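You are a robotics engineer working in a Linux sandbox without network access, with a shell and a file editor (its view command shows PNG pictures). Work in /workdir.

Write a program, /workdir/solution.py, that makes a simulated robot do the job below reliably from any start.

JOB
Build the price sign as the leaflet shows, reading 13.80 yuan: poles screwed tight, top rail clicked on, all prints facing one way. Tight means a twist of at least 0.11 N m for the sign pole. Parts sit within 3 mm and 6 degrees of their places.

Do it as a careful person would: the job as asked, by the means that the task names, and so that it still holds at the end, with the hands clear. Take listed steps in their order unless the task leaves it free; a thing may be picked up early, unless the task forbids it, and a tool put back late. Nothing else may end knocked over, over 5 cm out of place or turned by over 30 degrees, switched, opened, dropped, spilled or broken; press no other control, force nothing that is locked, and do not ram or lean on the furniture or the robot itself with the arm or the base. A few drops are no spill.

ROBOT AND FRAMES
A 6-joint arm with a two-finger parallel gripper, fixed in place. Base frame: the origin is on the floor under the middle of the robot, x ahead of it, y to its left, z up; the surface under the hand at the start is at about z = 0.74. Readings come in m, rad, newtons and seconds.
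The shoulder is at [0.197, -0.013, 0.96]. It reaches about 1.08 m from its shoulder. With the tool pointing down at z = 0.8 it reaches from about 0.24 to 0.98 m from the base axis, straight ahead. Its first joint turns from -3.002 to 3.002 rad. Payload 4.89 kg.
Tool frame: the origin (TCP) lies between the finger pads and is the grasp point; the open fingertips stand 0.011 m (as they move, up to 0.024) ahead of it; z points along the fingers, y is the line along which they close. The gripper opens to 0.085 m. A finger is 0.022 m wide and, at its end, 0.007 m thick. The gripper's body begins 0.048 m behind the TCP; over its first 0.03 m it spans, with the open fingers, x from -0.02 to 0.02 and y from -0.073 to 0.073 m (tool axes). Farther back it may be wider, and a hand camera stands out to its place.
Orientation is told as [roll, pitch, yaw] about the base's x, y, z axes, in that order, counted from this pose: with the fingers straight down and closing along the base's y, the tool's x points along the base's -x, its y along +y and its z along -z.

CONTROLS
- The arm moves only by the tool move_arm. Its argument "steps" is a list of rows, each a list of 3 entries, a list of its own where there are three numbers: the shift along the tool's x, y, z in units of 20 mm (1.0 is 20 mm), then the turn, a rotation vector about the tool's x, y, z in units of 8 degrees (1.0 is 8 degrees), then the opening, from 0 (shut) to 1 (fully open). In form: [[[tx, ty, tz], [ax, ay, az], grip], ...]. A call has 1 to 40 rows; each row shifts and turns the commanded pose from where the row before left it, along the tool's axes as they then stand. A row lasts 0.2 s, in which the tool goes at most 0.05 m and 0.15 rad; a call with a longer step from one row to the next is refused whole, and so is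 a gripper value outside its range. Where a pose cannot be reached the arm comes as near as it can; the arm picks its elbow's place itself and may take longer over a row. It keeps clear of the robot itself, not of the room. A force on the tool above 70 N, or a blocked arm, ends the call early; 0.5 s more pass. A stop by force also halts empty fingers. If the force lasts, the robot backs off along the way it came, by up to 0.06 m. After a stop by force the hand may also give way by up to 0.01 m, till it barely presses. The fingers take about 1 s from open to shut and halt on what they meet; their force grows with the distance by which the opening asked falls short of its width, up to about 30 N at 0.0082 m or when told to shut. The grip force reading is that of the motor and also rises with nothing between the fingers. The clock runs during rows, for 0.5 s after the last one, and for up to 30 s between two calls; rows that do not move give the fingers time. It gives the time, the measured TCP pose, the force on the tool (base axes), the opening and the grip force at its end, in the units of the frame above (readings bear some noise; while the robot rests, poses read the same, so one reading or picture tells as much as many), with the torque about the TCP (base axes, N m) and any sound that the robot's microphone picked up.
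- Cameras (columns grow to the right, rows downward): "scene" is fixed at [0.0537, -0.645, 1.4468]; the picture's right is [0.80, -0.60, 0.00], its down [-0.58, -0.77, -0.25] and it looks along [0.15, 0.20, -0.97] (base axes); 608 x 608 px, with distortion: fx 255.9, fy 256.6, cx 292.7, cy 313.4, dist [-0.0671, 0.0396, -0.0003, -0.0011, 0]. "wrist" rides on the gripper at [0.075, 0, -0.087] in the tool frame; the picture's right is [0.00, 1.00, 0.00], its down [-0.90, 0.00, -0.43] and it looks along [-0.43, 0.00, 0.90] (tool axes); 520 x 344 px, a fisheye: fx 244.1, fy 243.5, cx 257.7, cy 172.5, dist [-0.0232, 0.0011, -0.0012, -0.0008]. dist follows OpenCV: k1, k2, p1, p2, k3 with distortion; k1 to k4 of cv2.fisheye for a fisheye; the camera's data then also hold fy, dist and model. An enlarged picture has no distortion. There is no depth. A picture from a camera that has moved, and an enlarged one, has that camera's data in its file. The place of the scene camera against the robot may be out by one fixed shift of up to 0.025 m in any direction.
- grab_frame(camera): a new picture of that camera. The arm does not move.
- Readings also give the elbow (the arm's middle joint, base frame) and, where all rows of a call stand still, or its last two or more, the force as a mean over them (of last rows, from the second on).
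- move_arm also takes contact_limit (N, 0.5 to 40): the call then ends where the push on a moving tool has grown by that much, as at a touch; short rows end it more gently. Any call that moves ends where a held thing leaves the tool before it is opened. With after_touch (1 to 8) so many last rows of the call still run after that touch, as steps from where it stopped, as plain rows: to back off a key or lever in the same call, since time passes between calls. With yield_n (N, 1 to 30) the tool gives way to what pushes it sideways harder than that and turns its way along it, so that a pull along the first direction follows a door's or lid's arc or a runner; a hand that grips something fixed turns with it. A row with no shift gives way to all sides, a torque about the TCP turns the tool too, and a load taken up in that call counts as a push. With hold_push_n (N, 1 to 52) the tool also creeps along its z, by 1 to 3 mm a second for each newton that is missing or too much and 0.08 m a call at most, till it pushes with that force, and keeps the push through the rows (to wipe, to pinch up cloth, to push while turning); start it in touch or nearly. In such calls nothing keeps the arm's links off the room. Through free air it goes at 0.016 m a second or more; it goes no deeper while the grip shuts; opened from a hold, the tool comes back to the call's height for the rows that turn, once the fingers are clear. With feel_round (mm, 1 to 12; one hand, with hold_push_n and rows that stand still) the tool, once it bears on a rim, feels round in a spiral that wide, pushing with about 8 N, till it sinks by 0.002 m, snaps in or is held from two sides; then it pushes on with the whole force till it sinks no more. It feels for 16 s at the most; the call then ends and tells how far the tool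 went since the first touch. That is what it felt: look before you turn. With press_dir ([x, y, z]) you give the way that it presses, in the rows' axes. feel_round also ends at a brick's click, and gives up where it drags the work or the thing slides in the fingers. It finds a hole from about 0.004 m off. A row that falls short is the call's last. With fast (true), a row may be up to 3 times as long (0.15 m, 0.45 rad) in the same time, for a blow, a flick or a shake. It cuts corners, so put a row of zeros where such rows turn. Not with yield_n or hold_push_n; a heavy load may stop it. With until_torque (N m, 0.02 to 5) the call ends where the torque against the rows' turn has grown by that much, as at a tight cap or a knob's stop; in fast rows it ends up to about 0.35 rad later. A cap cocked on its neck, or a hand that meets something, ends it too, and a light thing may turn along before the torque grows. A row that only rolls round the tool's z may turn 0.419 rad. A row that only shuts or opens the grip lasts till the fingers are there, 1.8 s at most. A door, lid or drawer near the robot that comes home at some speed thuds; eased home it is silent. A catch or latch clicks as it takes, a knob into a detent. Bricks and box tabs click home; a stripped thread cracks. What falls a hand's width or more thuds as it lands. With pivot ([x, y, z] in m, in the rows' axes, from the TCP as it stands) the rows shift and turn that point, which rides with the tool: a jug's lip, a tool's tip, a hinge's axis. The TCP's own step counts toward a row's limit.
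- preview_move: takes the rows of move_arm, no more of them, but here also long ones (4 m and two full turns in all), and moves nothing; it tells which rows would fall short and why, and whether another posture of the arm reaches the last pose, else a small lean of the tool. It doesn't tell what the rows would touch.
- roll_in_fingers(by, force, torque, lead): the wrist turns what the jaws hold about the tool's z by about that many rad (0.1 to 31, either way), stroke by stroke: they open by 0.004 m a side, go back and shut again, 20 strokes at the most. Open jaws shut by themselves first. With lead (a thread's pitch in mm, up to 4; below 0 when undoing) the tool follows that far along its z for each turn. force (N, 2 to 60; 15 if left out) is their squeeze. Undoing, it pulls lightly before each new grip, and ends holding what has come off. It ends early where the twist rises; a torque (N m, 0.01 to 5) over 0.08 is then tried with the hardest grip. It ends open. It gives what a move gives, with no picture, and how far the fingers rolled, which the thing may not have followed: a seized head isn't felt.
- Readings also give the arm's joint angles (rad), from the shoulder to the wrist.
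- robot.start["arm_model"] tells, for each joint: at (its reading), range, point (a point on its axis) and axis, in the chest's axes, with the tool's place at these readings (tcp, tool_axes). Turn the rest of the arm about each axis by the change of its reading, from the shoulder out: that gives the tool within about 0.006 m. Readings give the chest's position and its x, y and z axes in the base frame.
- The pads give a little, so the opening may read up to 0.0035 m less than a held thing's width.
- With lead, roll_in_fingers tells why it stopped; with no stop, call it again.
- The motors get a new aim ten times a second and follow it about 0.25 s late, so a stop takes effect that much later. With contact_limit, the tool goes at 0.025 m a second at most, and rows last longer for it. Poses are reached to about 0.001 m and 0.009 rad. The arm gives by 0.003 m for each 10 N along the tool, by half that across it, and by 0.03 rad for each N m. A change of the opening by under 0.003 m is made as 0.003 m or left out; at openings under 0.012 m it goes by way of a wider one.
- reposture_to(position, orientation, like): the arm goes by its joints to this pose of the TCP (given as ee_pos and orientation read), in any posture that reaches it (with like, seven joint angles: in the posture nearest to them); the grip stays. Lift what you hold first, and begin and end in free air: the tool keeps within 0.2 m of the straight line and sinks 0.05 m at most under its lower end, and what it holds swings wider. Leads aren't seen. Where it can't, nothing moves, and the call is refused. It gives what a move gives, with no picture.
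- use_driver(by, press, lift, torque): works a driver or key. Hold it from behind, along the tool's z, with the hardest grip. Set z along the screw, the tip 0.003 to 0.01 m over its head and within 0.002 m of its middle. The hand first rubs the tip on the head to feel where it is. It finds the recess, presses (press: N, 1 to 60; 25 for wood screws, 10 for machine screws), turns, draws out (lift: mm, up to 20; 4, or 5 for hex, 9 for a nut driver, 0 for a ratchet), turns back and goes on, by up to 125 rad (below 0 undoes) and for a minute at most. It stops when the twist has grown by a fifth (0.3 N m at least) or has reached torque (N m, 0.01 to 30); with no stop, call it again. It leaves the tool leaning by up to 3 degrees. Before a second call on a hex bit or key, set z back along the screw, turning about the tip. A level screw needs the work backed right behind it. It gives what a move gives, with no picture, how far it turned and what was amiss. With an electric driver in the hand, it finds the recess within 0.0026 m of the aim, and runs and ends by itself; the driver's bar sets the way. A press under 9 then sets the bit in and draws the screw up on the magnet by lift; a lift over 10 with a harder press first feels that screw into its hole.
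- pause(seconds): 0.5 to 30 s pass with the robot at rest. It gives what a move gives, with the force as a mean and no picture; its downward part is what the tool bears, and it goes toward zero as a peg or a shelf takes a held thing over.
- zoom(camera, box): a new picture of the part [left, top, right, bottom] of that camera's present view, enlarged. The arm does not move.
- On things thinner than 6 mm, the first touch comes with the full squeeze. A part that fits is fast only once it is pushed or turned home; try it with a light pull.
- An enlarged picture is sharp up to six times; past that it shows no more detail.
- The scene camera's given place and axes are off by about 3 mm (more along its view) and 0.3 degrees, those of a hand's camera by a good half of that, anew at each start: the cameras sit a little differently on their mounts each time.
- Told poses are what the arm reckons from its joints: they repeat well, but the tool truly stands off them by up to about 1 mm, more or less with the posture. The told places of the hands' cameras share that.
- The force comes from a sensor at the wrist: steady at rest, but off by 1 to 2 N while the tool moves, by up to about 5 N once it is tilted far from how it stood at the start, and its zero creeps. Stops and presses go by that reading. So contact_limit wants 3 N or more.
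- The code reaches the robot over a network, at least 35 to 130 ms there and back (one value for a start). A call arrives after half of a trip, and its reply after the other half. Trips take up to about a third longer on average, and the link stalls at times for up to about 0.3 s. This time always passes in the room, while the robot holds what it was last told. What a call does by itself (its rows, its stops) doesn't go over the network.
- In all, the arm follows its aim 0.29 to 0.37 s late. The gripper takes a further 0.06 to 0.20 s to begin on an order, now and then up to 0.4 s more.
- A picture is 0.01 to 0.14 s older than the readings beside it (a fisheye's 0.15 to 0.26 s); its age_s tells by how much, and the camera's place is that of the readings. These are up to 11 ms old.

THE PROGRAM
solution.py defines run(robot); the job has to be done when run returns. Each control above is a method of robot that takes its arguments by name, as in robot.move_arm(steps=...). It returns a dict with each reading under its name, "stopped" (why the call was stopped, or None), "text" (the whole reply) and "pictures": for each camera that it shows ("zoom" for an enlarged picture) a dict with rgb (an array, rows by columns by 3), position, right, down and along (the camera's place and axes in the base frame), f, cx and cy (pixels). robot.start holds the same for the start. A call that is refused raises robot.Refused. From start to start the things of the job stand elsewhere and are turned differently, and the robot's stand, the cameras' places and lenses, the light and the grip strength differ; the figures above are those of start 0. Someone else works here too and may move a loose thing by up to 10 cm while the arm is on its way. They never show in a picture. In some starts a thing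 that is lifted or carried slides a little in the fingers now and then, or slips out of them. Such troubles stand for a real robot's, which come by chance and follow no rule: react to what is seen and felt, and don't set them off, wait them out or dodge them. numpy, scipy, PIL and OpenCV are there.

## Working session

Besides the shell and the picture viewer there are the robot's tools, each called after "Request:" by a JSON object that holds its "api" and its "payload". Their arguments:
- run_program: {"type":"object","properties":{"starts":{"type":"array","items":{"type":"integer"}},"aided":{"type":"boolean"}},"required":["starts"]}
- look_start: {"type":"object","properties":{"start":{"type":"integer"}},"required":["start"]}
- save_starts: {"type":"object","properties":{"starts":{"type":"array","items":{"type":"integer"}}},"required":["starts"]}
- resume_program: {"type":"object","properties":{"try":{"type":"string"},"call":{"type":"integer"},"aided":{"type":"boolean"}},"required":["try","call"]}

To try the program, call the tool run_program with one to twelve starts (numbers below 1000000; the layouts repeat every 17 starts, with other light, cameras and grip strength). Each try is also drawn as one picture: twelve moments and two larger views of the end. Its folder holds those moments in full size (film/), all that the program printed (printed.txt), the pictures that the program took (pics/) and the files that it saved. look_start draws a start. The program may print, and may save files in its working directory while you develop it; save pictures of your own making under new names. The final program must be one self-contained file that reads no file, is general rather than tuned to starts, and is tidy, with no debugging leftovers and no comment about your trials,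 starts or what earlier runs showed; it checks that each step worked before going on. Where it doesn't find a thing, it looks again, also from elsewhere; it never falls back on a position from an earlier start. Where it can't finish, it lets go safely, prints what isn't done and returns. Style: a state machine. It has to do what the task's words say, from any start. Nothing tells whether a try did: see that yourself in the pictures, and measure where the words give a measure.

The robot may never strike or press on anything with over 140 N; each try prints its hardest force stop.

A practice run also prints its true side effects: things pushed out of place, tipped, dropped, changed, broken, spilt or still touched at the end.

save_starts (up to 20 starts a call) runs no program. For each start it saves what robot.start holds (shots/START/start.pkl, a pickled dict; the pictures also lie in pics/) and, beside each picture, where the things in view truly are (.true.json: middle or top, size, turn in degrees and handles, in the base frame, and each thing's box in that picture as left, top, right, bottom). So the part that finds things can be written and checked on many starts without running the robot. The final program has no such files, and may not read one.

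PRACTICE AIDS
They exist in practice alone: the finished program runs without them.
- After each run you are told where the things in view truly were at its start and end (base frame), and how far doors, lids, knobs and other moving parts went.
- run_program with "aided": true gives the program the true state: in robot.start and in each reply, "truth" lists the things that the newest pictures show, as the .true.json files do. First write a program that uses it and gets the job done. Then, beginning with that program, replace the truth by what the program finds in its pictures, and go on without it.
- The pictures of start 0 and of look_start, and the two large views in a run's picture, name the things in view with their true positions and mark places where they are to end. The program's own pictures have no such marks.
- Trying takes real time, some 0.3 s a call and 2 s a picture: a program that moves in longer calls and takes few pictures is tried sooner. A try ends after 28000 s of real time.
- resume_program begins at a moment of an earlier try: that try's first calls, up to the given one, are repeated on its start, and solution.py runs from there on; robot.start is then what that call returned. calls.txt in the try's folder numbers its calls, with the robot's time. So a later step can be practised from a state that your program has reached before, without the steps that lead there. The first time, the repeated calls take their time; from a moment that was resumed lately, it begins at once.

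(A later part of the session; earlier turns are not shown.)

View /workdir/pics/m.png

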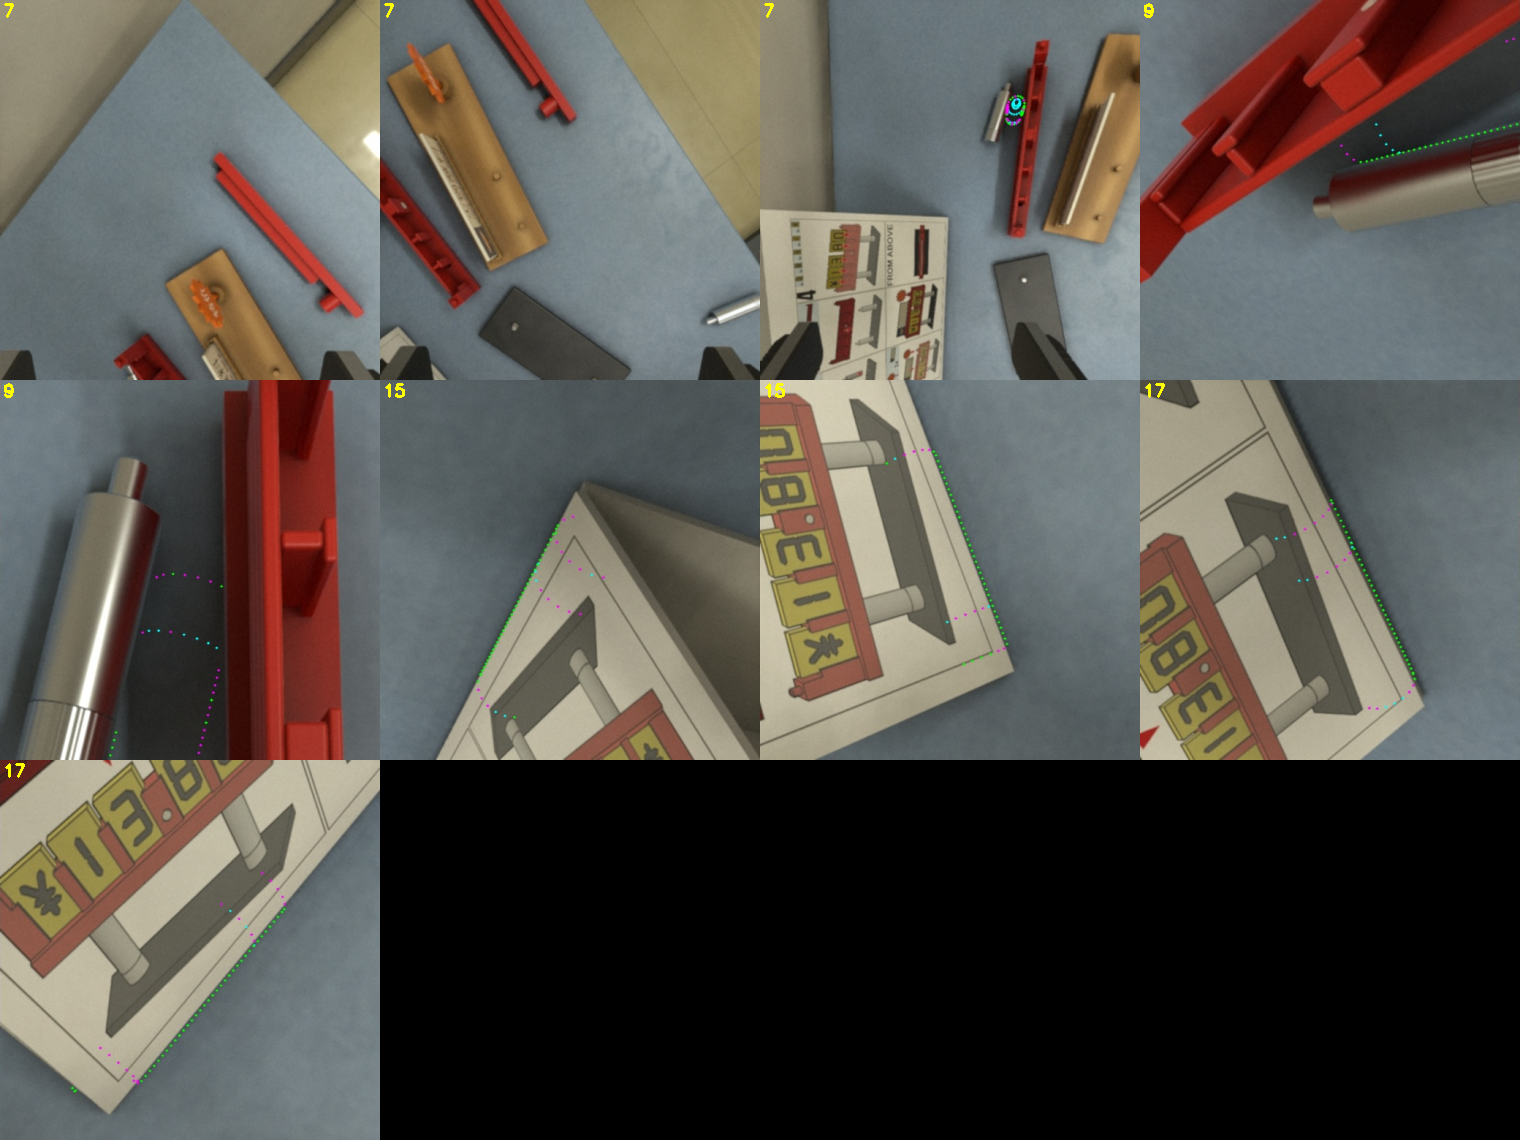

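```bash
cd /workdir; cat src/d_vision.py src/h_zsearch.py; sed -n 76,100p src/c_parts.py
```

```text
# ---------------------------------------------------------------- pictures

def rise(x, a, b):
    return np.clip((x - a) / (b - a), 0, 1)


def chroma(rgb):
    """Red and blue against green, as logarithms."""
    log = np.log(rgb + 6.0)
    return log[..., 0] - log[..., 1], log[..., 2] - log[..., 1]


def fill(mask, shape, pixels):
    """Paint a shape into a mask, given the pixels of its hull points."""
    for piece in np.split(np.round(pixels * 8).astype(np.int32), shape.hulls[1]):
        piece = piece[piece[:, 0] > -7e4]
        if len(piece) > 2:
            cv2.fillConvexPoly(mask, cv2.convexHull(piece), 1, cv2.LINE_4, 3)
    return mask


class Camera:
    """What has been learnt about the camera: the correction to its told pose and the table's tint."""

    def __init__(self):
        self.fix = np.eye(4)
        self.tint = np.zeros(2)


class View:
    """One picture with its geometry. hand is the gripper as it stood, for what it hides."""

    def __init__(self, picture, camera):
        self.camera = camera
        self.tool, self.gap, self.hand, self.load = None, None, [], []
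        self.rgb = picture["rgb"]
        self.smooth = cv2.GaussianBlur(self.rgb.astype(np.float32), (0, 0), 0.8)
        u, _, vt = np.linalg.svd(np.column_stack([picture[k] for k in ("right", "down", "along")]))
        self.told = pose(u @ vt, picture["position"])
        self.focal = np.array([picture["f"], picture.get("fy", picture["f"])])
        self.centre = np.array([picture["cx"], picture["cy"]])
        self.fisheye = picture["dist"] if picture.get("model") == "fisheye" else None
        self.size = np.array(self.rgb.shape[1::-1])

    @property
    def pose(self):
        return self.told @ self.camera.fix

    def project(self, pts):
        return self.pixels(apply(inv(self.pose), pts))

    def pixels(self, c):
        """Pixels of points given in the camera's own axes; far outside for what it cannot see."""
        xy = c[..., :2] / np.maximum(c[..., 2:], 1e-6)
        r = np.linalg.norm(xy, axis=-1, keepdims=True) + 1e-9
        if self.fisheye is not None:
            a, k = np.arctan(r), self.fisheye
            xy = xy * a * (1 + k[0] * a ** 2 + k[1] * a ** 4 + k[2] * a ** 6 + k[3] * a ** 8) / r
        limit = 8000 / self.focal[0] if self.fisheye is None else 1.75
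        return np.where((c[..., 2:] > 1e-3) & (r < limit), xy * self.focal + self.centre, -1e4)

    def within(self, uv, rim=0):
        return np.all((uv >= rim) & (uv <= self.size - 1 - rim), -1)

    def colours(self, uv):
        uv = np.ascontiguousarray(uv, np.float32)
        return cv2.remap(self.smooth, uv, None, cv2.INTER_LINEAR, borderMode=cv2.BORDER_REPLICATE)

    def cover(self, things, grow=2):
        """The pixels that these things and the hand take up."""
        mask = np.zeros(self.size[::-1], np.uint8)
        for thing in list(things) + self.hand + self.load:
            fill(mask, thing.shape, self.project(apply(thing.T, thing.shape.hulls[0])))
        return cv2.dilate(mask, np.ones((2 * grow + 1,) * 2, np.uint8))

    def brightness(self):
        """How bright the table is in this picture."""
        rgb = self.smooth[::4, ::4]
        bare = self.likeness(rgb, "table") > 0.8
        return float(np.percentile(rgb[..., 1][bare], 60) if bare.mean() > 0.02 else np.median(rgb[..., 1]))

    def glare(self):
        """How much each pixel outshines the table round it."""
        small = self.smooth[::4, ::4]
        bare = self.bareness(small) * (small[..., 1] < 250) + 1e-3
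        table = cv2.GaussianBlur(bare * small[..., 1], (0, 0), 12) / cv2.GaussianBlur(bare, (0, 0), 12)
        return rise(self.smooth[..., 1] / cv2.resize(table, tuple(self.size)), 1.15, 1.3)

    def bareness(self, rgb):
        """How much these pixels look like the table outside deep shadow."""
        return self.likeness(rgb, "table") * rise(rgb[..., 1] / self.brightness, 0.3, 0.55)

    def likeness(self, rgb, colour):
        """How much these pixels look like a colour, from 0 to 1, judged against the table's tint."""
        red, blue = chroma(rgb)
        red, blue = red - self.camera.tint[0], blue - self.camera.tint[1]
        if colour == "red":
            return rise(red + 0.5 * blue, 0.45, 0.8)
        if colour == "orange":
            return rise(red, 0.52, 0.68) * rise(-blue - 0.6 * red, 0.0, 0.25)
        if colour == "yellow":
            return rise(-blue - 2.2 * red, 0.1, 0.4) * rise(-blue, 0.4, 0.7)
        if colour == "wood":
            return rise(-blue, 0.3, 0.42) * rise(-blue - 2.2 * red, 0.4, 0.1) * rise(red, 0.68, 0.52)
        if colour == "table":
            return rise(np.hypot(red, blue), 0.11, 0.05)
        return rise(red - blue, 0.06, 0.16) * rise(red, 0.36, 0.26) * rise(-blue, 0.5, 0.38)


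class Thing:
    """A shape at a pose."""

    def __init__(self, shape, T):
        self.shape, self.T = shape, T

    def cast(self, eye, rays):
        R = self.T[:3, :3]
        return self.shape.cast((eye - self.T[:3, 3]) @ R, rays @ R)

    @property
    def middle(self):
        return apply(self.T, self.shape.middle)


class Edges:
    """The edges of a thing that a view should show, and the search for them in the picture."""

    OUTLINE, CREASE, RIM = range(3)

    def __init__(self, thing, view, others=()):
        self.view, self.colour, self.shiny = view, thing.shape.colour, thing.shape is POLE
        eye = view.pose[:3, 3]
        sharp, p, t, rim = thing.shape.edges(apply(inv(thing.T), eye))
        w, t = apply(thing.T, sharp), t @ thing.T[:3, :3].T
        dist = np.linalg.norm(w - eye, axis=1)
        ray = (w - eye) / dist[:, None]
        side = np.cross(t, ray)
        size = np.linalg.norm(side, axis=1)
        keep = view.within(view.project(w), 4) & (size > 0.2)
        keep[keep] = thing.cast(eye, ray[keep])[0] > dist[keep] - 2.0 * MM
        p, w, rim, dist, ray, side = (a[keep] for a in (p, w, rim, dist, ray, side / np.maximum(size, 1e-9)[:, None]))
        n = len(p)
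        aside = (w + side * (0.8 * MM * np.array([1, -1]))[:, None, None]).reshape(-1, 3) - eye
        aside /= np.linalg.norm(aside, axis=1, keepdims=True)
        depth, normal = thing.cast(eye, aside)
        depth, normal = depth.reshape(2, n), normal.reshape(2, n, 3)
        hit = np.isfinite(depth)
        outline = hit[0] != hit[1]
        jump = np.abs(np.diff(np.where(hit, depth, 0), axis=0))[0] > 6 * MM
        crease = hit[0] & hit[1] & (jump | (np.sum(normal[0] * normal[1], 1) < 0.6))
        side = side * np.where(hit[0] & ~hit[1], -1.0, 1.0)[:, None]
        keep = outline | crease | rim
        near = w + side * 1.5 * MM - eye
        near /= np.linalg.norm(near, axis=1, keepdims=True)
        for other in list(others) + view.hand + view.load:
            to = other.middle - eye
            if n and np.linalg.norm(to - ray * (ray @ to)[:, None], axis=1).min() < other.shape.radius + 3 * MM:
                behind = other.cast(eye, near)[0]
                keep &= (behind > dist - 0.5 * MM) & (other.cast(eye, ray)[0] > dist - 0.5 * MM)
                if other.shape.colour == self.colour != "grey":
                    keep &= ~(outline & np.isfinite(behind))
        self.local, self.side = p[keep], side[keep]
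        self.kind = np.where(rim, self.RIM, np.where(outline, self.OUTLINE, self.CREASE))[keep]

    def trace(self, T, reach, use):
        """Look across some edges, within reach (m). Gives pixels, normals, offsets, slopes and how sure each peak is."""
        view, kind, side = self.view, self.kind[use], self.side[use]
        w = apply(T, self.local[use])
        uv = view.project(w)
        ray = w - view.pose[:3, 3]
        tangent = view.project(w + 0.1 * MM * np.cross(ray / np.linalg.norm(ray, axis=1, keepdims=True), side)) - uv
        tangent /= np.maximum(np.linalg.norm(tangent, axis=1, keepdims=True), 1e-9)
        normal = tangent[:, ::-1] * (1, -1)
        out = np.sum((view.project(w + MM * side) - uv) * normal, 1)
        normal *= np.where(out < 0, -1, 1)[:, None]
        scale = float(np.median(np.abs(out))) / MM
        span = max(2.0, reach * scale)
        pad = int(np.clip(0.7 * MM * scale, 2, 4))
        s = np.arange(-int(span) - pad - 3, int(span) + pad + 4)
        line = uv[:, None] + s[None, :, None] * normal[:, None]
        wide = float(np.clip(0.6 * MM * scale, 0.7, 3))
        rgb = sum(view.colours(line + k * wide * tangent[:, None]) for k in (-1, 0, 1)) / 3
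        change = np.zeros(rgb.shape)
        change[:, 1:-1] = rgb[:, 2:] - rgb[:, :-2]
        slope = contrast = np.linalg.norm(change, axis=2)
        grey = self.colour == "grey"
        like = 1 - view.bareness(rgb) if grey else view.likeness(rgb, self.colour)
        if self.shiny:
            sudden = change - (np.roll(change, 3, 1) + np.roll(change, -3, 1)) / 2
            sharp = np.linalg.norm(sudden, axis=2) * (np.sum(sudden * change, 2) > 0)
            slope, contrast = sharp, sharp * np.minimum(1, sharp / (slope + 1e-6))
            like = 1 - view.likeness(rgb, "table")
        inner, outer = np.roll(like, pad, 1), np.roll(like, -pad, 1)
        border = np.clip(1.6 * (inner - outer), 0.4 if grey else 0, 1)
        sure = np.clip(contrast / (np.linalg.norm(rgb, axis=2) + 30) / 0.06, 0, 1)
        sure *= np.where((kind == self.OUTLINE)[:, None], border, 1.0 if grey else np.maximum(inner, outer))
        sure *= 0.75 + 0.25 * slope / (slope.max(1, keepdims=True) + 1e-6)
        sure *= (slope >= np.roll(slope, 1, 1)) & (slope > np.roll(slope, -1, 1)) & (np.abs(s) <= span) & view.within(line)
        return uv, normal, s, span, slope, sure

    def search(self, T, reach, creases):
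        """Find each edge within reach (m). Gives local points, found pixels, pixel normals, weights, kinds."""
        use = np.ones(len(self.kind), bool) if creases else self.kind == self.OUTLINE
        if not use.any():
            return np.zeros((0, 3)), np.zeros((0, 2)), np.zeros((0, 2)), np.zeros(0), np.zeros(0, int)
        uv, normal, s, span, slope, sure = self.trace(T, reach, use)
        score = sure * np.exp(-0.6 * (s / span) ** 2)
        i, k = np.arange(len(uv)), np.clip(score.argmax(1), 1, len(s) - 2)
        a, b, c = slope[i, k - 1], slope[i, k], slope[i, k + 1]
        offset = s[k] + np.clip(0.5 * (a - c) / np.minimum(a - 2 * b + c, -1e-6), -0.5, 0.5)
        weight = np.where(score[i, k] > 0.2, sure[i, k], 0) * np.where(self.kind[use] == self.CREASE, 0.3, 1.0)
        return self.local[use], uv + offset[:, None] * normal, normal, weight, self.kind[use]


class PadEdges(Edges):
    """The edges of the two finger pads, in tool axes."""

    def __init__(self, view):
        self.view, self.colour, self.shiny = view, "grey", False
        g, tip = view.gap / 2 / MM, finger_tip(view.gap) / MM
        w, back, thick, skin, r = 11, tip - 37.4, 6.5, 1.5, 5.25
        eye = apply(inv(view.tool), view.pose[:3, 3]) / MM
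        out = unit([tip - r - eye[2], 0, eye[0] - w + r]) * r + (w - r, 0, tip - r)
        lines = [((-w, g, back + 2), (-w, g, tip - r - 2), (0, -1, 0), 10, self.OUTLINE),
                 ((r + 1 - w, g, tip), (w - r - 1, g, tip), (0, -1, 1), 6, self.OUTLINE),
                 ((out[0], g + 1, out[2]), (out[0], g + thick - 1, out[2]), (1, 0, 1), 8, self.OUTLINE),
                 ((w, g + thick, tip - 11), (w, g + thick, tip - r - 1), (0, 1, 0), 4, self.OUTLINE),
                 ((-w, g + 0.6, back), (-w, g + skin - 0.6, back), (-1, 0, -1), 5, self.OUTLINE),
                 ((w, g + skin + 1, back), (w, g + thick - 1, back), (1, 0, -1), 8, self.CREASE),
                 ((w, g + skin, back + 2), (w, g + skin, tip - r - 2), (0, 1, 0), 12, self.CREASE),
                 ((w, g + thick, back + 2), (w, g + thick, tip - 16), (0, 1, 0), 8, self.CREASE)]
        rows = [(p * flip * MM, unit(np.subtract(b, a)) * flip, np.multiply(n, flip), kind)
                for flip in ((1, 1, 1), (1, -1, 1)) for a, b, n, count, kind in lines
                for p in np.linspace(a, b, count)]
        self.local, along, outward, self.kind = map(np.array, zip(*rows))
        side = np.cross(along, self.local - eye * MM)
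        side *= (np.sign(np.sum(side * outward, 1)) / np.linalg.norm(side, axis=1))[:, None]
        self.side = side @ view.tool[:3, :3].T


def calibrate(views):
    """Correct the camera's told pose from pictures of the fingers. Gives the share of their outline that fits."""
    camera, prior = views[0].camera, np.diag(np.repeat((1.7 * MM, 0.003), 3) ** -2)
    for reach in np.array((5, 5, 3, 2, 1.2, 0.7, 0.5, 0.5)) * MM:
        matches = [PadEdges(v).search(v.tool, reach, reach < MM) for v in views]
        for _ in range(4):
            H, g, good = prior, -prior @ untwist(camera.fix), []
            for view, match in zip(views, matches):
                r, _, J, scale = residuals(view, view.tool, match)
                w = edge_weights(r, scale, np.sqrt(match[3]), reach) * (4 if reach < MM else 1)
                H, g = H + (J.T * w) @ J, g + (J.T * w) @ r
                good += list(((match[3] > 0) & (np.abs(r) < 0.3 * MM))[match[4] == Edges.OUTLINE])
            camera.fix = camera.fix @ twist(np.linalg.solve(H, g))
    return float(np.mean(good))


def residuals(view, T, match):
    """Misfit of matched edges in m, with its derivatives for a twist of the thing and one of the camera."""
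    p, found, normal = match[:3]
    to_cam = inv(view.pose) @ T
    c = apply(to_cam, p)
    uv = view.pixels(c)
    grad = np.stack([np.sum((view.pixels(c + 1e-5 * e) - uv) * normal, 1) / 1e-5 for e in np.eye(3)], 1)
    scale = np.maximum(np.linalg.norm(grad, axis=1), 1e-6)
    grad /= scale[:, None]
    local = grad @ to_cam[:3, :3]
    return (np.sum((found - uv) * normal, 1) / scale, np.hstack([local, np.cross(p, local)]),
            -np.hstack([grad, np.cross(c, grad)]), scale)


def twist(x):
    return pose(turn(x[3:]), x[:3])


def untwist(T):
    return np.concatenate([T[:3, 3], turn_vector(T[:3, :3])])


class Fit:
    """The pose at which a shape's edges agree best with some views, and how well they do.

    give is the expected error of the guess, as three shifts and three turns in the axes of the pose about.
    """

    def __init__(self, shape, guess, views, give, about=None, others=(), reach=6 * MM):
        self.shape, self.T, self.views, self.guess = shape, guess, views, guess
        frame = np.eye(4) if about is None else inv(about) @ guess
        R, p = frame[:3, :3], frame[:3, 3]
        change = np.block([[R, np.cross(p, R.T).T], [np.zeros((3, 3)), R]])
        self.prior = change.T @ np.diag(np.array(give, float) ** -2) @ change
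        for reach in (reach, 0.5 * reach):
            self._scan([Edges(Thing(shape, self.T), view, others) for view in views], reach)
        for reach in (1.4 * MM, 0.9 * MM, 0.9 * MM):
            self.matches = [Edges(Thing(shape, self.T), view, others).search(self.T, reach, True) for view in views]
            for _ in range(4):
                self._improve(reach)
        r, J, _, scale = map(np.concatenate, zip(*(residuals(v, self.T, m) for v, m in zip(views, self.matches))))
        weight, kind = (np.concatenate([match[k] for match in self.matches]) for k in (3, 4))
        near, outline = (weight > 0) & (np.abs(r) < 0.45 * MM + 0.8 / scale), kind == Edges.OUTLINE
        self.count, self.expected = int(np.sum(near & outline)), int(np.sum(outline))
        self.share = self.count / max(self.expected, 1)
        self.merit = self.share + 0.5 * np.sum(near & ~outline) / max(np.sum(~outline), 1)
        telling = self._telling(J) * np.where(outline, 1, 0.5)
        self.firm = float(telling @ near / (telling.sum() + 1e-9))

    def _telling(self, J):
        """For each edge, how much it tells that the others do not."""
        return np.sum(J @ np.linalg.inv(J.T @ J / max(len(J), 1) / MM ** 2 + self.prior) * J, 1)

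    def _scan(self, edges, reach):
        """Move to the pose within reach at which the edges best meet peaks, by ever finer random trials.

        Edges that tell what few others tell count for more, and a pose that sinks into the table for less.
        """
        traces = []
        for seen in edges:
            use = np.arange(len(seen.kind))[::len(seen.kind) // 200 + 1]
            if len(use):
                uv, normal, _, _, _, sure = seen.trace(self.T, reach, use)
                _, J, _, scale = residuals(seen.view, self.T, (seen.local[use], uv, normal))
                sure = sure * np.where(seen.kind[use] == Edges.CREASE, 0.3, 1.0)[:, None]
                traces.append((J, scale, np.pad(sure, ((0, 0), (40, 40)))))
        if not traces:
            return
        J = np.vstack([trace[0] for trace in traces])
        shares = np.split(self._telling(J), np.cumsum([len(trace[0]) for trace in traces])[:-1])
        hull, up = self.shape.hulls[0], self.T[2, :3]
        lifts, above = np.hstack([np.tile(up, (len(hull), 1)), np.cross(hull, up)]), apply(self.T, hull)[:, 2] - TABLE
        rng, off, best = np.random.default_rng(0), untwist(inv(self.guess) @ self.T), np.zeros((1, 6))
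        for step, blur in np.array([(0.45, 0.25), (0.2, 0.16), (0.1, 0.1), (0.05, 0.07), (0.03, 0.05)]) * reach:
            spread = np.linalg.inv(self.prior * (0.45 * reach / step) ** 2 + J.T @ J / len(J) / step ** 2)
            steps = rng.normal(size=(1200, 6)) @ np.linalg.cholesky(spread).T
            trials = np.vstack([best, best[rng.integers(len(best), size=len(steps))] + steps])
            score = 0.05 * np.minimum((trials @ lifts.T + above).min(1) / MM + 1.5, 0)
            score -= 0.004 * np.sum((trials + off) @ self.prior * (trials + off), 1)
            for (Jv, scale, sure), share in zip(traces, shares):
                width = 0.7 + blur * np.median(scale)
                near = np.max([np.roll(sure, k, 1) * math.exp(-0.5 * (k / width) ** 2)
                               for k in range(-int(2 * width), int(2 * width) + 1)], 0)
                column = np.rint(Jv @ trials.T * scale[:, None]).astype(int) + near.shape[1] // 2
                score += share @ np.take_along_axis(near, np.clip(column, 0, near.shape[1] - 1), 1) / sum(map(sum, shares))
            best = trials[np.argsort(-score)[:40]]
        self.T = self.T @ twist(best[0])

    def _improve(self, reach):
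        H, g = self.prior, -self.prior @ untwist(inv(self.guess) @ self.T)
        for view, match in zip(self.views, self.matches):
            r, J, _, scale = residuals(view, self.T, match)
            w = edge_weights(r, scale, match[3], reach)
            H, g = H + (J.T * w) @ J, g + (J.T * w) @ r
        self.T = self.T @ twist(np.linalg.solve(H, g))


def edge_weights(r, scale, weight, reach):
    noise = 0.25 * MM + 0.5 / scale
    return weight / noise ** 2 / (1 + (r / (0.25 * reach + 0.3 / scale)) ** 2) ** 2


# ---------------------------------------------------------------- searching

class Evidence:
    """How much each pixel of some views speaks for (up to 1) or against (down to -1) a thing of one colour.

    The leaflet shows all colours: it is left out, with a rim of so many pixels (below zero to see its very foot).
    """

    def __init__(self, views, colour, others, table, rim=9):
        self.views, self.maps, self.known = views, [], []
        for view in views:
            bare = view.bareness(view.smooth)
            like = 1 - bare if colour == "paper" else view.likeness(view.smooth, colour)
            if colour == "grey":
                glare = view.glare * (1 - np.maximum(view.likeness(view.smooth, "wood"), view.likeness(view.smooth, "yellow")))
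                like, bare = np.maximum(like, glare), bare * (1 - glare)
            if colour in ("grey", "paper", "wood"):
                like = cv2.morphologyEx(like * table.backs(view), cv2.MORPH_OPEN, np.ones((5, 5), np.uint8))
            alike = [o for o in others if colour in (o.shape.colour, "paper")]
            explained = view.cover(alike, 3)
            for base in (o for o in alike if o.shape is BASE):
                top = view.cover([base], 0) > view.cover([o for o in alike if o is not base], 3)
                if top.any():
                    explained[top & (view.smooth[..., 1] > 1.5 * np.median(view.smooth[top, 1]))] = 0
            leaflet = view.cover([o for o in others if o.shape is LEAFLET], max(rim, 0))
            explained |= cv2.erode(leaflet, np.ones((1 - 2 * min(rim, 0),) * 2, np.uint8))
            known = (1 - view.cover([], 3)).astype(np.float32)
            against = bare + 0.25 * (1 - like) * (1 - bare) * table.backs(view)
            self.maps.append(cv2.blur(known * (like * (1 - explained) - against), (3, 3)).astype(np.float32))
            self.known.append(known)

    def at(self, pts):
        """The mean evidence at points, over the views that show them."""
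        total, count = 0, 0.3
        for view, evidence, known in zip(self.views, self.maps, self.known):
            uv = view.project(pts.reshape(len(pts), -1, 3)).astype(np.float32)
            total = total + cv2.remap(evidence, uv, None, cv2.INTER_LINEAR)
            count = count + cv2.remap(known, uv, None, cv2.INTER_LINEAR)
        return (total / count).reshape(pts.shape[:-1])

    def overlap(self, shape, T):
        """The evidence within a shape's silhouettes, and how many pixels they have."""
        pts, total, area = apply(T, shape.hulls[0]), 0.0, 1e-9
        for view, evidence, known in zip(self.views, self.maps, self.known):
            uv = view.project(pts)
            seen = uv[uv[:, 0] > -9e3]
            if len(seen):
                lo, hi = (np.clip(a, 0, view.size).astype(int) for a in (seen.min(0), seen.max(0) + 2))
                if np.all(hi > lo):
                    mask = fill(np.zeros((hi - lo)[::-1], np.uint8), shape, uv - lo) > 0
                    total += evidence[lo[1]:hi[1], lo[0]:hi[0]][mask].sum()
                    area += known[lo[1]:hi[1], lo[0]:hi[0]][mask].sum()
        return total, area

    def polish(self, shape, T, loose):
        """Shift and turn a pose while its overlap grows; a loose thing may also rise and lean."""
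        best = self.overlap(shape, T)[0]
        for step in np.array((1, 0.5, 0.25)) * max(4 * MM, shape.radius / 15):
            for _ in range(8):
                before = best
                for k, sign in itertools.product(range(6) if loose else (0, 1, 5), (1, -1)):
                    x = sign * step * np.eye(6)[k] / np.repeat((1, shape.radius), 3)
                    about = pose(None, apply(T, shape.middle))
                    trial = about @ twist(x) @ inv(about) @ T
                    score = self.overlap(shape, trial)[0]
                    if score > best and (not loose or apply(trial, shape.hulls[0])[:, 2].min() > TABLE - 3 * MM):
                        best, T = score, trial
                if best == before:
                    break
        return T

    def search(self, shape, lo, hi, loose=False):
        """Likely poses of a shape between two corners, best first, each with the share of it that the evidence fills."""
        cell = max(4 * MM, shape.radius / 25)
        rim = int(2 * shape.radius / cell) + 2
        lo, hi = np.array([lo[0], lo[1], TABLE]), np.array([hi[0], hi[1], TABLE + min(2 * shape.radius, 0.27)])
        hi[2] = TABLE + 0.2 if loose else min(hi[2], TABLE + shape.high[2] + cell)
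        volume = self.at(np.stack(np.meshgrid(*map(np.arange, lo, hi, [cell] * 3), indexing="ij"), -1))
        seeds = np.argwhere(volume > 0.25)
        volume = np.pad(volume, rim, constant_values=-0.3)
        strides = np.array(volume.strides) // volume.itemsize
        pts = shape.skin[np.random.default_rng(0).permutation(len(shape.skin))[:90]]
        anchor = pts[np.linalg.norm(pts - shape.middle, axis=1).argmin()]
        found = []
        for R in attitudes(shape, loose):
            height = -((shape.hulls[0] - anchor) @ R[2]).min()
            rise_by = seeds[:, 2] * cell - height
            at = seeds[(rise_by >= -cell / 2) & (loose | (rise_by < cell / 2))]
            if len(at):
                offsets = np.round((pts - anchor) @ R.T / cell).astype(int) @ strides
                scores = volume.ravel()[((at + rim) @ strides)[:, None] + offsets].mean(1) - 0.002 * at[:, 2]
                for _ in range(2):
                    k = scores.argmax()
                    p = lo + at[k] * cell
                    p[2] = max(p[2], TABLE + height) if loose else TABLE + height
                    found.append((scores[k], pose(R, p - R @ anchor)))
                    scores[np.linalg.norm(at - at[k], axis=1) * cell < shape.radius] = -1
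        found = [T for score, T in sorted(found, key=lambda f: -f[0])[:150] if score > 0]
        found = distinct(shape, sorted(found, key=lambda T: -self.overlap(shape, T)[0]), 8)
        found = sorted((self.polish(shape, T, loose) for T in found), key=lambda T: -self.overlap(shape, T)[0])
        return [(T, np.divide(*self.overlap(shape, T))) for T in distinct(shape, found, 5)]


def attitudes(shape, loose):
    """The ways in which a shape may stand, lie or, if loose, lean."""
    rolls, pitches = {POLE: (90, 0), FRAME: (0, 96, -96), RAIL: (0, 90, -90)}.get(shape, (0,)), (0,)
    if shape in (TILE, CARD, STAR):
        rolls = (0, 90)
    if loose:
        rolls = (0, 25, 50, 70, 90, 110) if shape is POLE else (0, 30, -30, 60, -60, 90, -90)
        pitches = (0, 25, -25, 55, -55, 90, -90) if shape in (TILE, STAR) else (0,) if shape is POLE else (0, 10, -10)
    count = 60 if shape.radius > 0.07 else 24
    return [turn(EZ * k * 2 * math.pi / count) @ turn(EX * roll * DEG) @ turn(EY * pitch * DEG)
            for roll in rolls for pitch in pitches for k in range(1 if shape is POLE and roll == 0 else count)]


def distinct(shape, poses, most):
    """The first few poses that differ from each other in more than their symmetry."""
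    kept = []
    for T in poses:
        if len(kept) < most and all(misplaced(shape, U, T)[0] > 0.25 * shape.radius or
                                    misplaced(shape, U, T)[1] > 20 * DEG for U in kept):
            kept.append(T)
    return kept


def flipped(shape, T, axis):
    return T @ pose(None, shape.middle) @ pose(turn(axis * math.pi)) @ pose(None, -shape.middle)


def lookalikes(shape, T):
    """The poses at which a shape has the same outline as at T."""
    turns = {TILE: (EX, EY, EZ), CARD: (EX, EY, EZ), STAR: (EZ,), BASE: (EZ,), STAND: (EZ,)}.get(shape, ())
    return [T] + [flipped(shape, T, axis) for axis in turns]


def rivals(shape, T):
    """The poses at which a shape's outline is only nearly the same as at T."""
    if shape is POLE:
        return [flipped(shape, T, EX) @ pose(p=EZ * shift * MM) for shift in (0, 14)]
    return [flipped(shape, T, EZ)] if shape in (FRAME, RAIL) else []


def misplaced(shape, A, B):
    """Distance and angle between two poses of a shape, as far as its outline shows them."""
    distance = float(np.linalg.norm(apply(A, shape.middle) - apply(B, shape.middle)))
    if shape is POLE:
        return distance, math.acos(min(1.0, max(-1.0, A[:3, 2] @ B[:3, 2])))
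    return distance, min(apart(A, T)[1] for T in lookalikes(shape, B))
STAR = star_shape()
TILE_HOLDER = Shape("wood", [(-115, 115, -60, 60, 0, 12, 1.0)]
                    + [b for x, y in POCKETS for b in pocket(x, y, 19.5, 5.5, 28)])
CARD_HOLDER = Shape("wood", [(-135, 135, -45, 45, 0, 12, 1.0)] + pocket(-40, 25, 81.5, 3.5, 24),
                    [(90, -12, 10.5, 12, 32, 0.5), (-100, -23, 3.5, 12, 22, 0.5), (-30, -23, 3.5, 12, 22, 0.5)])
LEAFLET = Shape("paper", [(-212, 212, -99 + 0.5 * z, 99 - 0.18 * z, z, z + 19, 0) for z in range(0, 266, 19)], step=10)
HAND_CAMERA = (np.array([[0.036, -0.016, -0.135]]), np.array([[0.104, 0.016, -0.08]]))

# What the holders carry: name, shape, place, depth of the pocket.
KITS = {TILE_HOLDER: [("tile", TILE, (x, y, 12), 16) for x, y in POCKETS],
        CARD_HOLDER: [("name card", CARD, (-40, 25, 12), 12), ("starburst", STAR, (90, -12, 12), 20)]}
MOVED = (POLE, FRAME, TILE, RAIL, CARD, STAR)
INVENTORY = [("leaflet", LEAFLET), ("tile holder", TILE_HOLDER), ("card holder", CARD_HOLDER), ("frame", FRAME),
             ("top rail", RAIL), ("base", BASE), ("pole", POLE), ("pole", POLE)]
```

```bash
cd /workdir && ls . src dev && wc -l src/*.py && cat src/i_scene.py
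```

```text
.:
__pycache__
dev
pics
runs
shots
solution.py
src
src_032
src_033
src_035
src_036
src_041
src_045
src_new
start0

dev:
askew.py
ck.py
clean.py
dims.py
drop.py
e1.py
e2.py
e3.py
e4.py
e5.py
e6.py
e7.py
final_036.py
final_041.py
fitdims.py
fm.py
knock.py
lg
lg2
lib.py
log.py
mk.sh
mont.py
mover.py
pics.py
probe.py
reg.py
res.sh
rp.py
s103.pkl
st.py
sub.py
t_cal.py
t_cal2.py
t_find.py
t_fit.py
t_pad.py
t_plan.py
t_pole.py
t_poles.py
t_x.py
t_y.py
t_z.py
tr
truth.py
x1.py
x2.py
x3.py
x4.py
x5.py

src:
a_geom.py
b_shapes.py
c_parts.py
d_vision.py
e_world.py
f_arm.py
g_eyes.py
h_table.py
h_zsearch.py
h_zzprints.py
i_scene.py
j_grasps.py
k_hand.py
l_job.py
   149 src/a_geom.py
   189 src/b_shapes.py
    89 src/c_parts.py
   360 src/d_vision.py
   141 src/e_world.py
   129 src/f_arm.py
    77 src/g_eyes.py
    55 src/h_table.py
   151 src/h_zsearch.py
    60 src/h_zzprints.py
   312 src/i_scene.py
   200 src/j_grasps.py
   230 src/k_hand.py
   330 src/l_job.py
  2472 total


# ---------------------------------------------------------------- the things on the table

class Part(Thing):
    """A named thing: on is the part that carries it, home its place in a holder, legend what is printed on it.

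    It is absent while it is in the hand or has to be searched for.
    """

    def __init__(self, name, shape, T, on=None):
        super().__init__(shape, T)
        self.name, self.on = name, on
        self.home, self.legend, self.absent = None, None, False

    @property
    def corners(self):
        return apply(self.T, self.shape.corners)

    def rides(self, other):
        return self.on is not None and (self.on is other or self.on.rides(other))


class Place:
    """Where a part is set down: a pose in the axes of a carrier, or in the base frame if there is none.

    The part meets the place's rim at entry (mm) above it, and is in once it has sunk to within rest (mm) of it.
    """

    def __init__(self, carrier, offset, entry=0.0, rest=4.0):
        self.carrier, self.offset, self.entry, self.rest = carrier, offset, entry * MM, rest * MM

    @property
    def T(self):
        return self.offset if self.carrier is None else self.carrier.T @ self.offset

    def at(self, T):
        """The same place, for the part at another pose."""
        return Place(self.carrier, self.offset @ inv(self.T) @ T, self.entry / MM, self.rest / MM)


def at(*mm):
    return pose(None, np.multiply(mm, MM))


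def trusted(fit):
    return fit.count >= 15 and (fit.share > (0.62 if fit.shape is POLE else 0.55) or fit.firm > 0.6)


def fit_part(part, guess, views, others, shift=5.0, angle=8.0, reach=6.0):
    """Fit a part from a guess that may be off by so many mm and degrees. Plates are known to lie level."""
    tilt = 0.2 if part.shape in (BASE, STAND, TILE_HOLDER, CARD_HOLDER) else angle
    give = np.array([shift * MM, shift * MM, 0.6 * shift * MM, tilt * DEG, tilt * DEG, angle * DEG])
    return Fit(part.shape, guess, views, give, pose(None, apply(guess, part.shape.middle)), others, reach * MM)


def fit_seated(part, views, others):
    """Fit a part that has not left its place on a carrier. The card and the starburst may lean about their feet."""
    if part.shape not in (CARD, STAR):
        return fit_part(part, part.T, views, others, 0.5, 0.5, 2)
    foot = pose(None, (*part.middle[:2], part.corners[:, 2].min() + 6 * MM))
    return Fit(part.shape, part.T, views, np.repeat((0.5 * MM, 4 * DEG), 3), foot, others)


def fit_either_way(part, guess, views, others):
    """The best fit of a part that may lie end for end, judged view by view so that their disagreement does not count."""

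    def worth(fit):
        alone = [fit_part(part, fit.T, [view], others, 1.5, 1, 3) for view in views]
        return sum(f.merit + f.firm for f in [fit] + alone)

    fits = [fit_part(part, T, views, others) for T in [guess] + rivals(part.shape, guess)]
    return max(fits, key=worth) if len(fits) > 1 else fits[0]


def lowest(shape, T):
    """How far a shape's lowest point is above the table."""
    return float(apply(T, shape.hulls[0])[:, 2].min() - TABLE)


def grounded(shape, T, eye):
    """A pose that was seen from an eye, laid true on the table if it nearly is."""
    up, middle = T[2, :3], apply(T, shape.middle)
    R = T[:3, :3] @ turn(np.cross(unit(np.where(np.abs(up) < 3 * DEG, 0, up)), up))
    U, ray = pose(R, middle - R @ shape.middle), eye - middle
    return shifted(U, -lowest(shape, U) * ray / ray[2]) if lowest(shape, U) < 4 * MM else T


class Scene:
    """Where everything stands, kept up to date by looking."""

    def __init__(self, arm):
        self.arm, self.eyes = arm, Eyes(arm)
        self.parts, self.table = [], None
        self.inside = np.array([arm.kin.origin, arm.pose[:3, 3]])

    def named(self, name):
        return next(part for part in self.parts if part.name == name)

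    def others(self, *but):
        return [part for part in self.parts if part not in but and not part.absent]

    def laden(self, part):
        return any(other.on is part for other in self.parts)

    def built_in(self, part):
        """Whether a part both stands on a carrier and carries others."""
        return part.on is not None and self.laden(part)

    def obstacles(self, *but):
        return Obstacles(self.arm.kin, self.others(*but), self.table.walls)

    def shift(self, part, T):
        """Note a part's new pose; what it carries goes along."""
        for other in self.parts:
            if other.rides(part):
                other.T = T @ inv(part.T) @ other.T
        part.T = T

    def go(self, postures, obstacles=None):
        """Go to the first of the postures to which there is a clear way. False if there is none."""
        arm, obstacles, barred = self.arm, obstacles or self.obstacles(), []
        fresh = (q for q in postures if all(np.abs(q - other)[:4].max() > 0.03 * len(barred) for other in barred))
        for q in itertools.islice(fresh, 20):
            for way in itertools.islice(obstacles.routes(arm.joints, q, max(arm.gap, arm.opening), arm.load), 25):
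                legs = arm.blocked(way)
                if not any(leg[0] for leg in legs):
                    arm.travel(way)
                    return True
                if legs[-1][1]:
                    break
            barred.append(q)
        return False

    def bare_spots(self, room, near):
        """Points of the table within easy reach, those with the room asked and close to near first."""
        tree = self.obstacles().tree
        spots = [p for p in self.table.lattice(0.04) if 0.4 < np.linalg.norm((p - self.arm.kin.origin)[:2]) < 0.82]
        return sorted(spots, key=lambda p: 0.1 * np.linalg.norm(p - near) - min(tree.query(p)[0], self.table.depth(p), room))

    # ---- the first look round

    def glance(self):
        """Rise, and see roughly where the table is."""
        arm, views = self.arm, []
        arm.line(shifted(arm.aim, (TABLE + 0.46 - arm.aim[2, 3]) * EZ), 0.04)
        q = arm.joints
        for roll in sorted((-60 * DEG, 0, 60 * DEG), key=lambda a: abs(a - q[5])):
            arm.travel([np.append(q[:5], roll)])
            views.append(self.eyes.wide())
        self.table = Table(views, self.inside)
        return views

    def overview(self, pitch=0.37, lean=0.0):
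        """Pictures of the whole table, from above everything that may stand on it."""
        high = Obstacles(self.arm.kin, [], self.table.walls + [(-EZ, -TABLE - 0.28)])
        ways, views = self.obstacles() if self.parts else high, []
        for centre in self.table.lattice(pitch):
            patch = centre + box_corners((-0.1, -0.1, 0), (0.1, 0.1, 0))
            if self.go(self.eyes.stances(high, patch, 0.52, lean * DEG), ways):
                views.append(self.eyes.close(centre, 0.29))
        return views

    def discover(self, views):
        """Find all the things in pictures of the table, roughly."""
        self.parts, found = [], []
        for name, shape in INVENTORY:
            guesses = Evidence(views, shape.colour, found, self.table).search(shape, *self.table.extent)
            part, kit = Part(name, shape, np.eye(4)), KITS.get(shape, ())
            if shape is LEAFLET:
                guesses = guesses[:1]
            elif kit:
                tones = {s.colour: Evidence(views, s.colour, found, self.table) for _, s, _, _ in kit}
                guesses = [(U, (filled + np.mean([np.divide(*tones[s.colour].overlap(s, U @ at(*p)))
                                                  for _, s, p, _ in kit])) / 2)
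                           for T, filled in guesses for U in (T, flipped(shape, T, EZ))]
            else:
                fits = [(fit_part(part, U, views, found), filled) for T, filled in guesses if filled > 0.15
                        for U in [T] + rivals(shape, T)]
                guesses = [(fit.T, 0.6 * fit.merit + 0.1 * filled) for fit, filled in fits if fit.count > 20]
            part.T, score = max(guesses, key=lambda guess: guess[1], default=(None, 0))
            if score < 0.3:
                raise Trouble(f"the {name} is not to be seen")
            found.append(part)
            for name, s, p, depth in kit:
                found.append(Part(name, s, part.T @ at(*p), part))
                found[-1].home = Place(part, at(*p), depth, 6)
        self.parts = found

    def calibrate(self, views):
        """Correct the camera's place by pictures of the fingers, then the things' places by the views once more."""
        arm = self.arm
        for spot in self.bare_spots(0.2, arm.aim[:3, 3])[:24:8]:
            if self.go(self.eyes.stances(self.obstacles(), spot[None], 0.2, 25 * DEG)):
                pictures = []
                for gap in (arm.WIDEST, 0.045, 0.012):
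                    arm.grip(gap)
                    tip, half = finger_tip(gap), gap / 2 + 0.007
                    pads = box_corners((-0.011, -half, tip - 0.038), (0.011, half, tip))
                    pictures.append(self.eyes.close(apply(arm.aim, pads), 0.005))
                if calibrate(pictures) > 0.6:
                    break
                self.eyes.camera.fix = np.eye(4)
        for part in self.parts:
            if part.on is None and part.shape is not LEAFLET:
                fit = fit_part(part, part.T, views, self.others(part))
                if trusted(fit):
                    self.shift(part, fit.T)

    # ---- finding one part

    def look(self, parts, leans, margin):
        """Pictures of some parts, one for each lean; the first is taken from the printed side of the last part."""
        pts, obstacles, views = np.vstack([part.corners for part in parts]), self.obstacles(), []
        centre, last = (pts.min(0) + pts.max(0)) / 2, parts[-1]
        size = np.linalg.norm(pts - centre, axis=1).max() + margin
        printed = last.shape in (TILE, CARD, STAR) and abs(last.T[2, 1]) < 0.7 and not last.absent
        for lean in leans:
            side = heading(-last.T[:3, 1]) if printed and not views else None
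            aims = np.vstack([last.corners, 2 * centre - last.corners[:1], 2 * centre - last.corners[-1:]])
            for extra in (0, 0.1, 0.25):
                stances = self.eyes.stances(obstacles, aims, 0.17 + 0.9 * size + extra, lean * DEG, views, parts, side)
                if self.go(stances, obstacles):
                    views.append(self.eyes.close(pts, margin))
                    break
            else:
                raise Trouble(f"the {last.name} cannot be looked at")
        return views

    def guesses(self, part, views, lo, hi, loose):
        """Poses at which the views show something like the part, turned as little as may be from its last one."""
        others = [other for other in self.others(part) if not other.rides(part)]
        found = Evidence(views, part.shape.colour, others, self.table, -3).search(part.shape, lo, hi, loose)
        return [min(lookalikes(part.shape, T), key=lambda U: apart(U, part.T)[1]) for T, filled in found if filled > 0.2]

    def settle(self, part, views):
        """True, with its pose made exact, if the views show the part near where it was believed."""
        others, shape = self.others(part), part.shape
        if part.on is None:
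            fit = fit_either_way(part, part.T, views, others)
        else:
            seated, fit = fit_seated(part, views, others), fit_part(part, part.T, views, others)
            if fit.merit + fit.firm < seated.merit + seated.firm + (0.35 if shape in (TILE, CARD) else 0.12):
                fit = seated
        if fit.share < 0.7:
            poses = self.guesses(part, views, part.corners.min(0) - 0.03, part.corners.max(0) + 0.03, shape in MOVED)
            fits = [fit_either_way(part, T, views, others) for T in poses[:3]]
            fits += [fit_part(part, part.T @ at(x, 0, 6), views, others, reach=9) for x in (-6, 0, 6) if part.on is not None]
            if self.built_in(part):
                fits = [f for f in fits if apart(f.T, part.T)[1] < math.pi / 2]
            fit = max([fit] + fits, key=lambda f: f.merit + 0.5 * f.firm + 0.15 * (f is fit))
        T, thickness = fit.T, (shape.high - shape.low).min()
        taken = any(other.shape is shape and misplaced(shape, other.T, T)[0] < 0.8 * thickness for other in others)
        if not trusted(fit) or taken:
            return False
        if shape in (TILE, CARD):
            legend, T = read(shape, T, views, others)
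            if legend and part.legend not in (None, legend):
                return False
            part.legend = part.legend or legend
        if part.on is None and shape in MOVED:
            T = grounded(shape, T, np.mean([view.pose[:3, 3] for view in views], 0))
        self.shift(part, T)
        return True

    def measure(self, part):
        """Look at a part and its carrier from two sides. Gives those of them that are not where they were believed."""
        parts = [part] if part.on is None else [part.on, part]
        views = self.look(parts, (45, 20), 0.02)
        for thing in parts:
            if not self.settle(thing, views):
                return thing
        for tile in self.parts:
            if tile.shape is TILE and tile.on is parts[0] and tile.legend is None:
                tile.legend, tile.T = read(TILE, tile.T, views, self.others(tile))
        return None

    def decipher(self, tile):
        """Read a tile, if need be from pictures of that tile alone."""
        self.locate(tile)
        if tile.legend is None:
            tile.legend, tile.T = read(TILE, tile.T, self.look([tile], (55, 45), 0.02), self.others(tile))

    def locate(self, part):
        """Make a part's pose exact; if it is not where it was believed, look farther and farther round."""
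        if not part.absent:
            missing = self.measure(part)
            if missing not in (None, part):
                self.locate(missing)
                missing = self.measure(part)
            if missing is None:
                return
            if self.built_in(part):
                self.locate(part.on)
                self.measure(part)
                return
        last, part.on = part.T, None
        for attempt in range(3):
            self.shift(part, last)
            part.absent = True
            if attempt == 0:
                views, (lo, hi) = self.look([part], (15, 35, 35), 0.13), part.middle + np.array([[-0.25], [0.25]])
            else:
                views, (lo, hi) = self.overview(0.37, 25 * (attempt - 1)), self.table.extent
            for T in self.guesses(part, views, lo, hi, part.shape in MOVED)[:3]:
                self.shift(part, T)
                part.absent = False
                if self.measure(part) is None:
                    return
        self.shift(part, last)
        part.absent = True
        raise Trouble(f"the {part.name} was not found")
```

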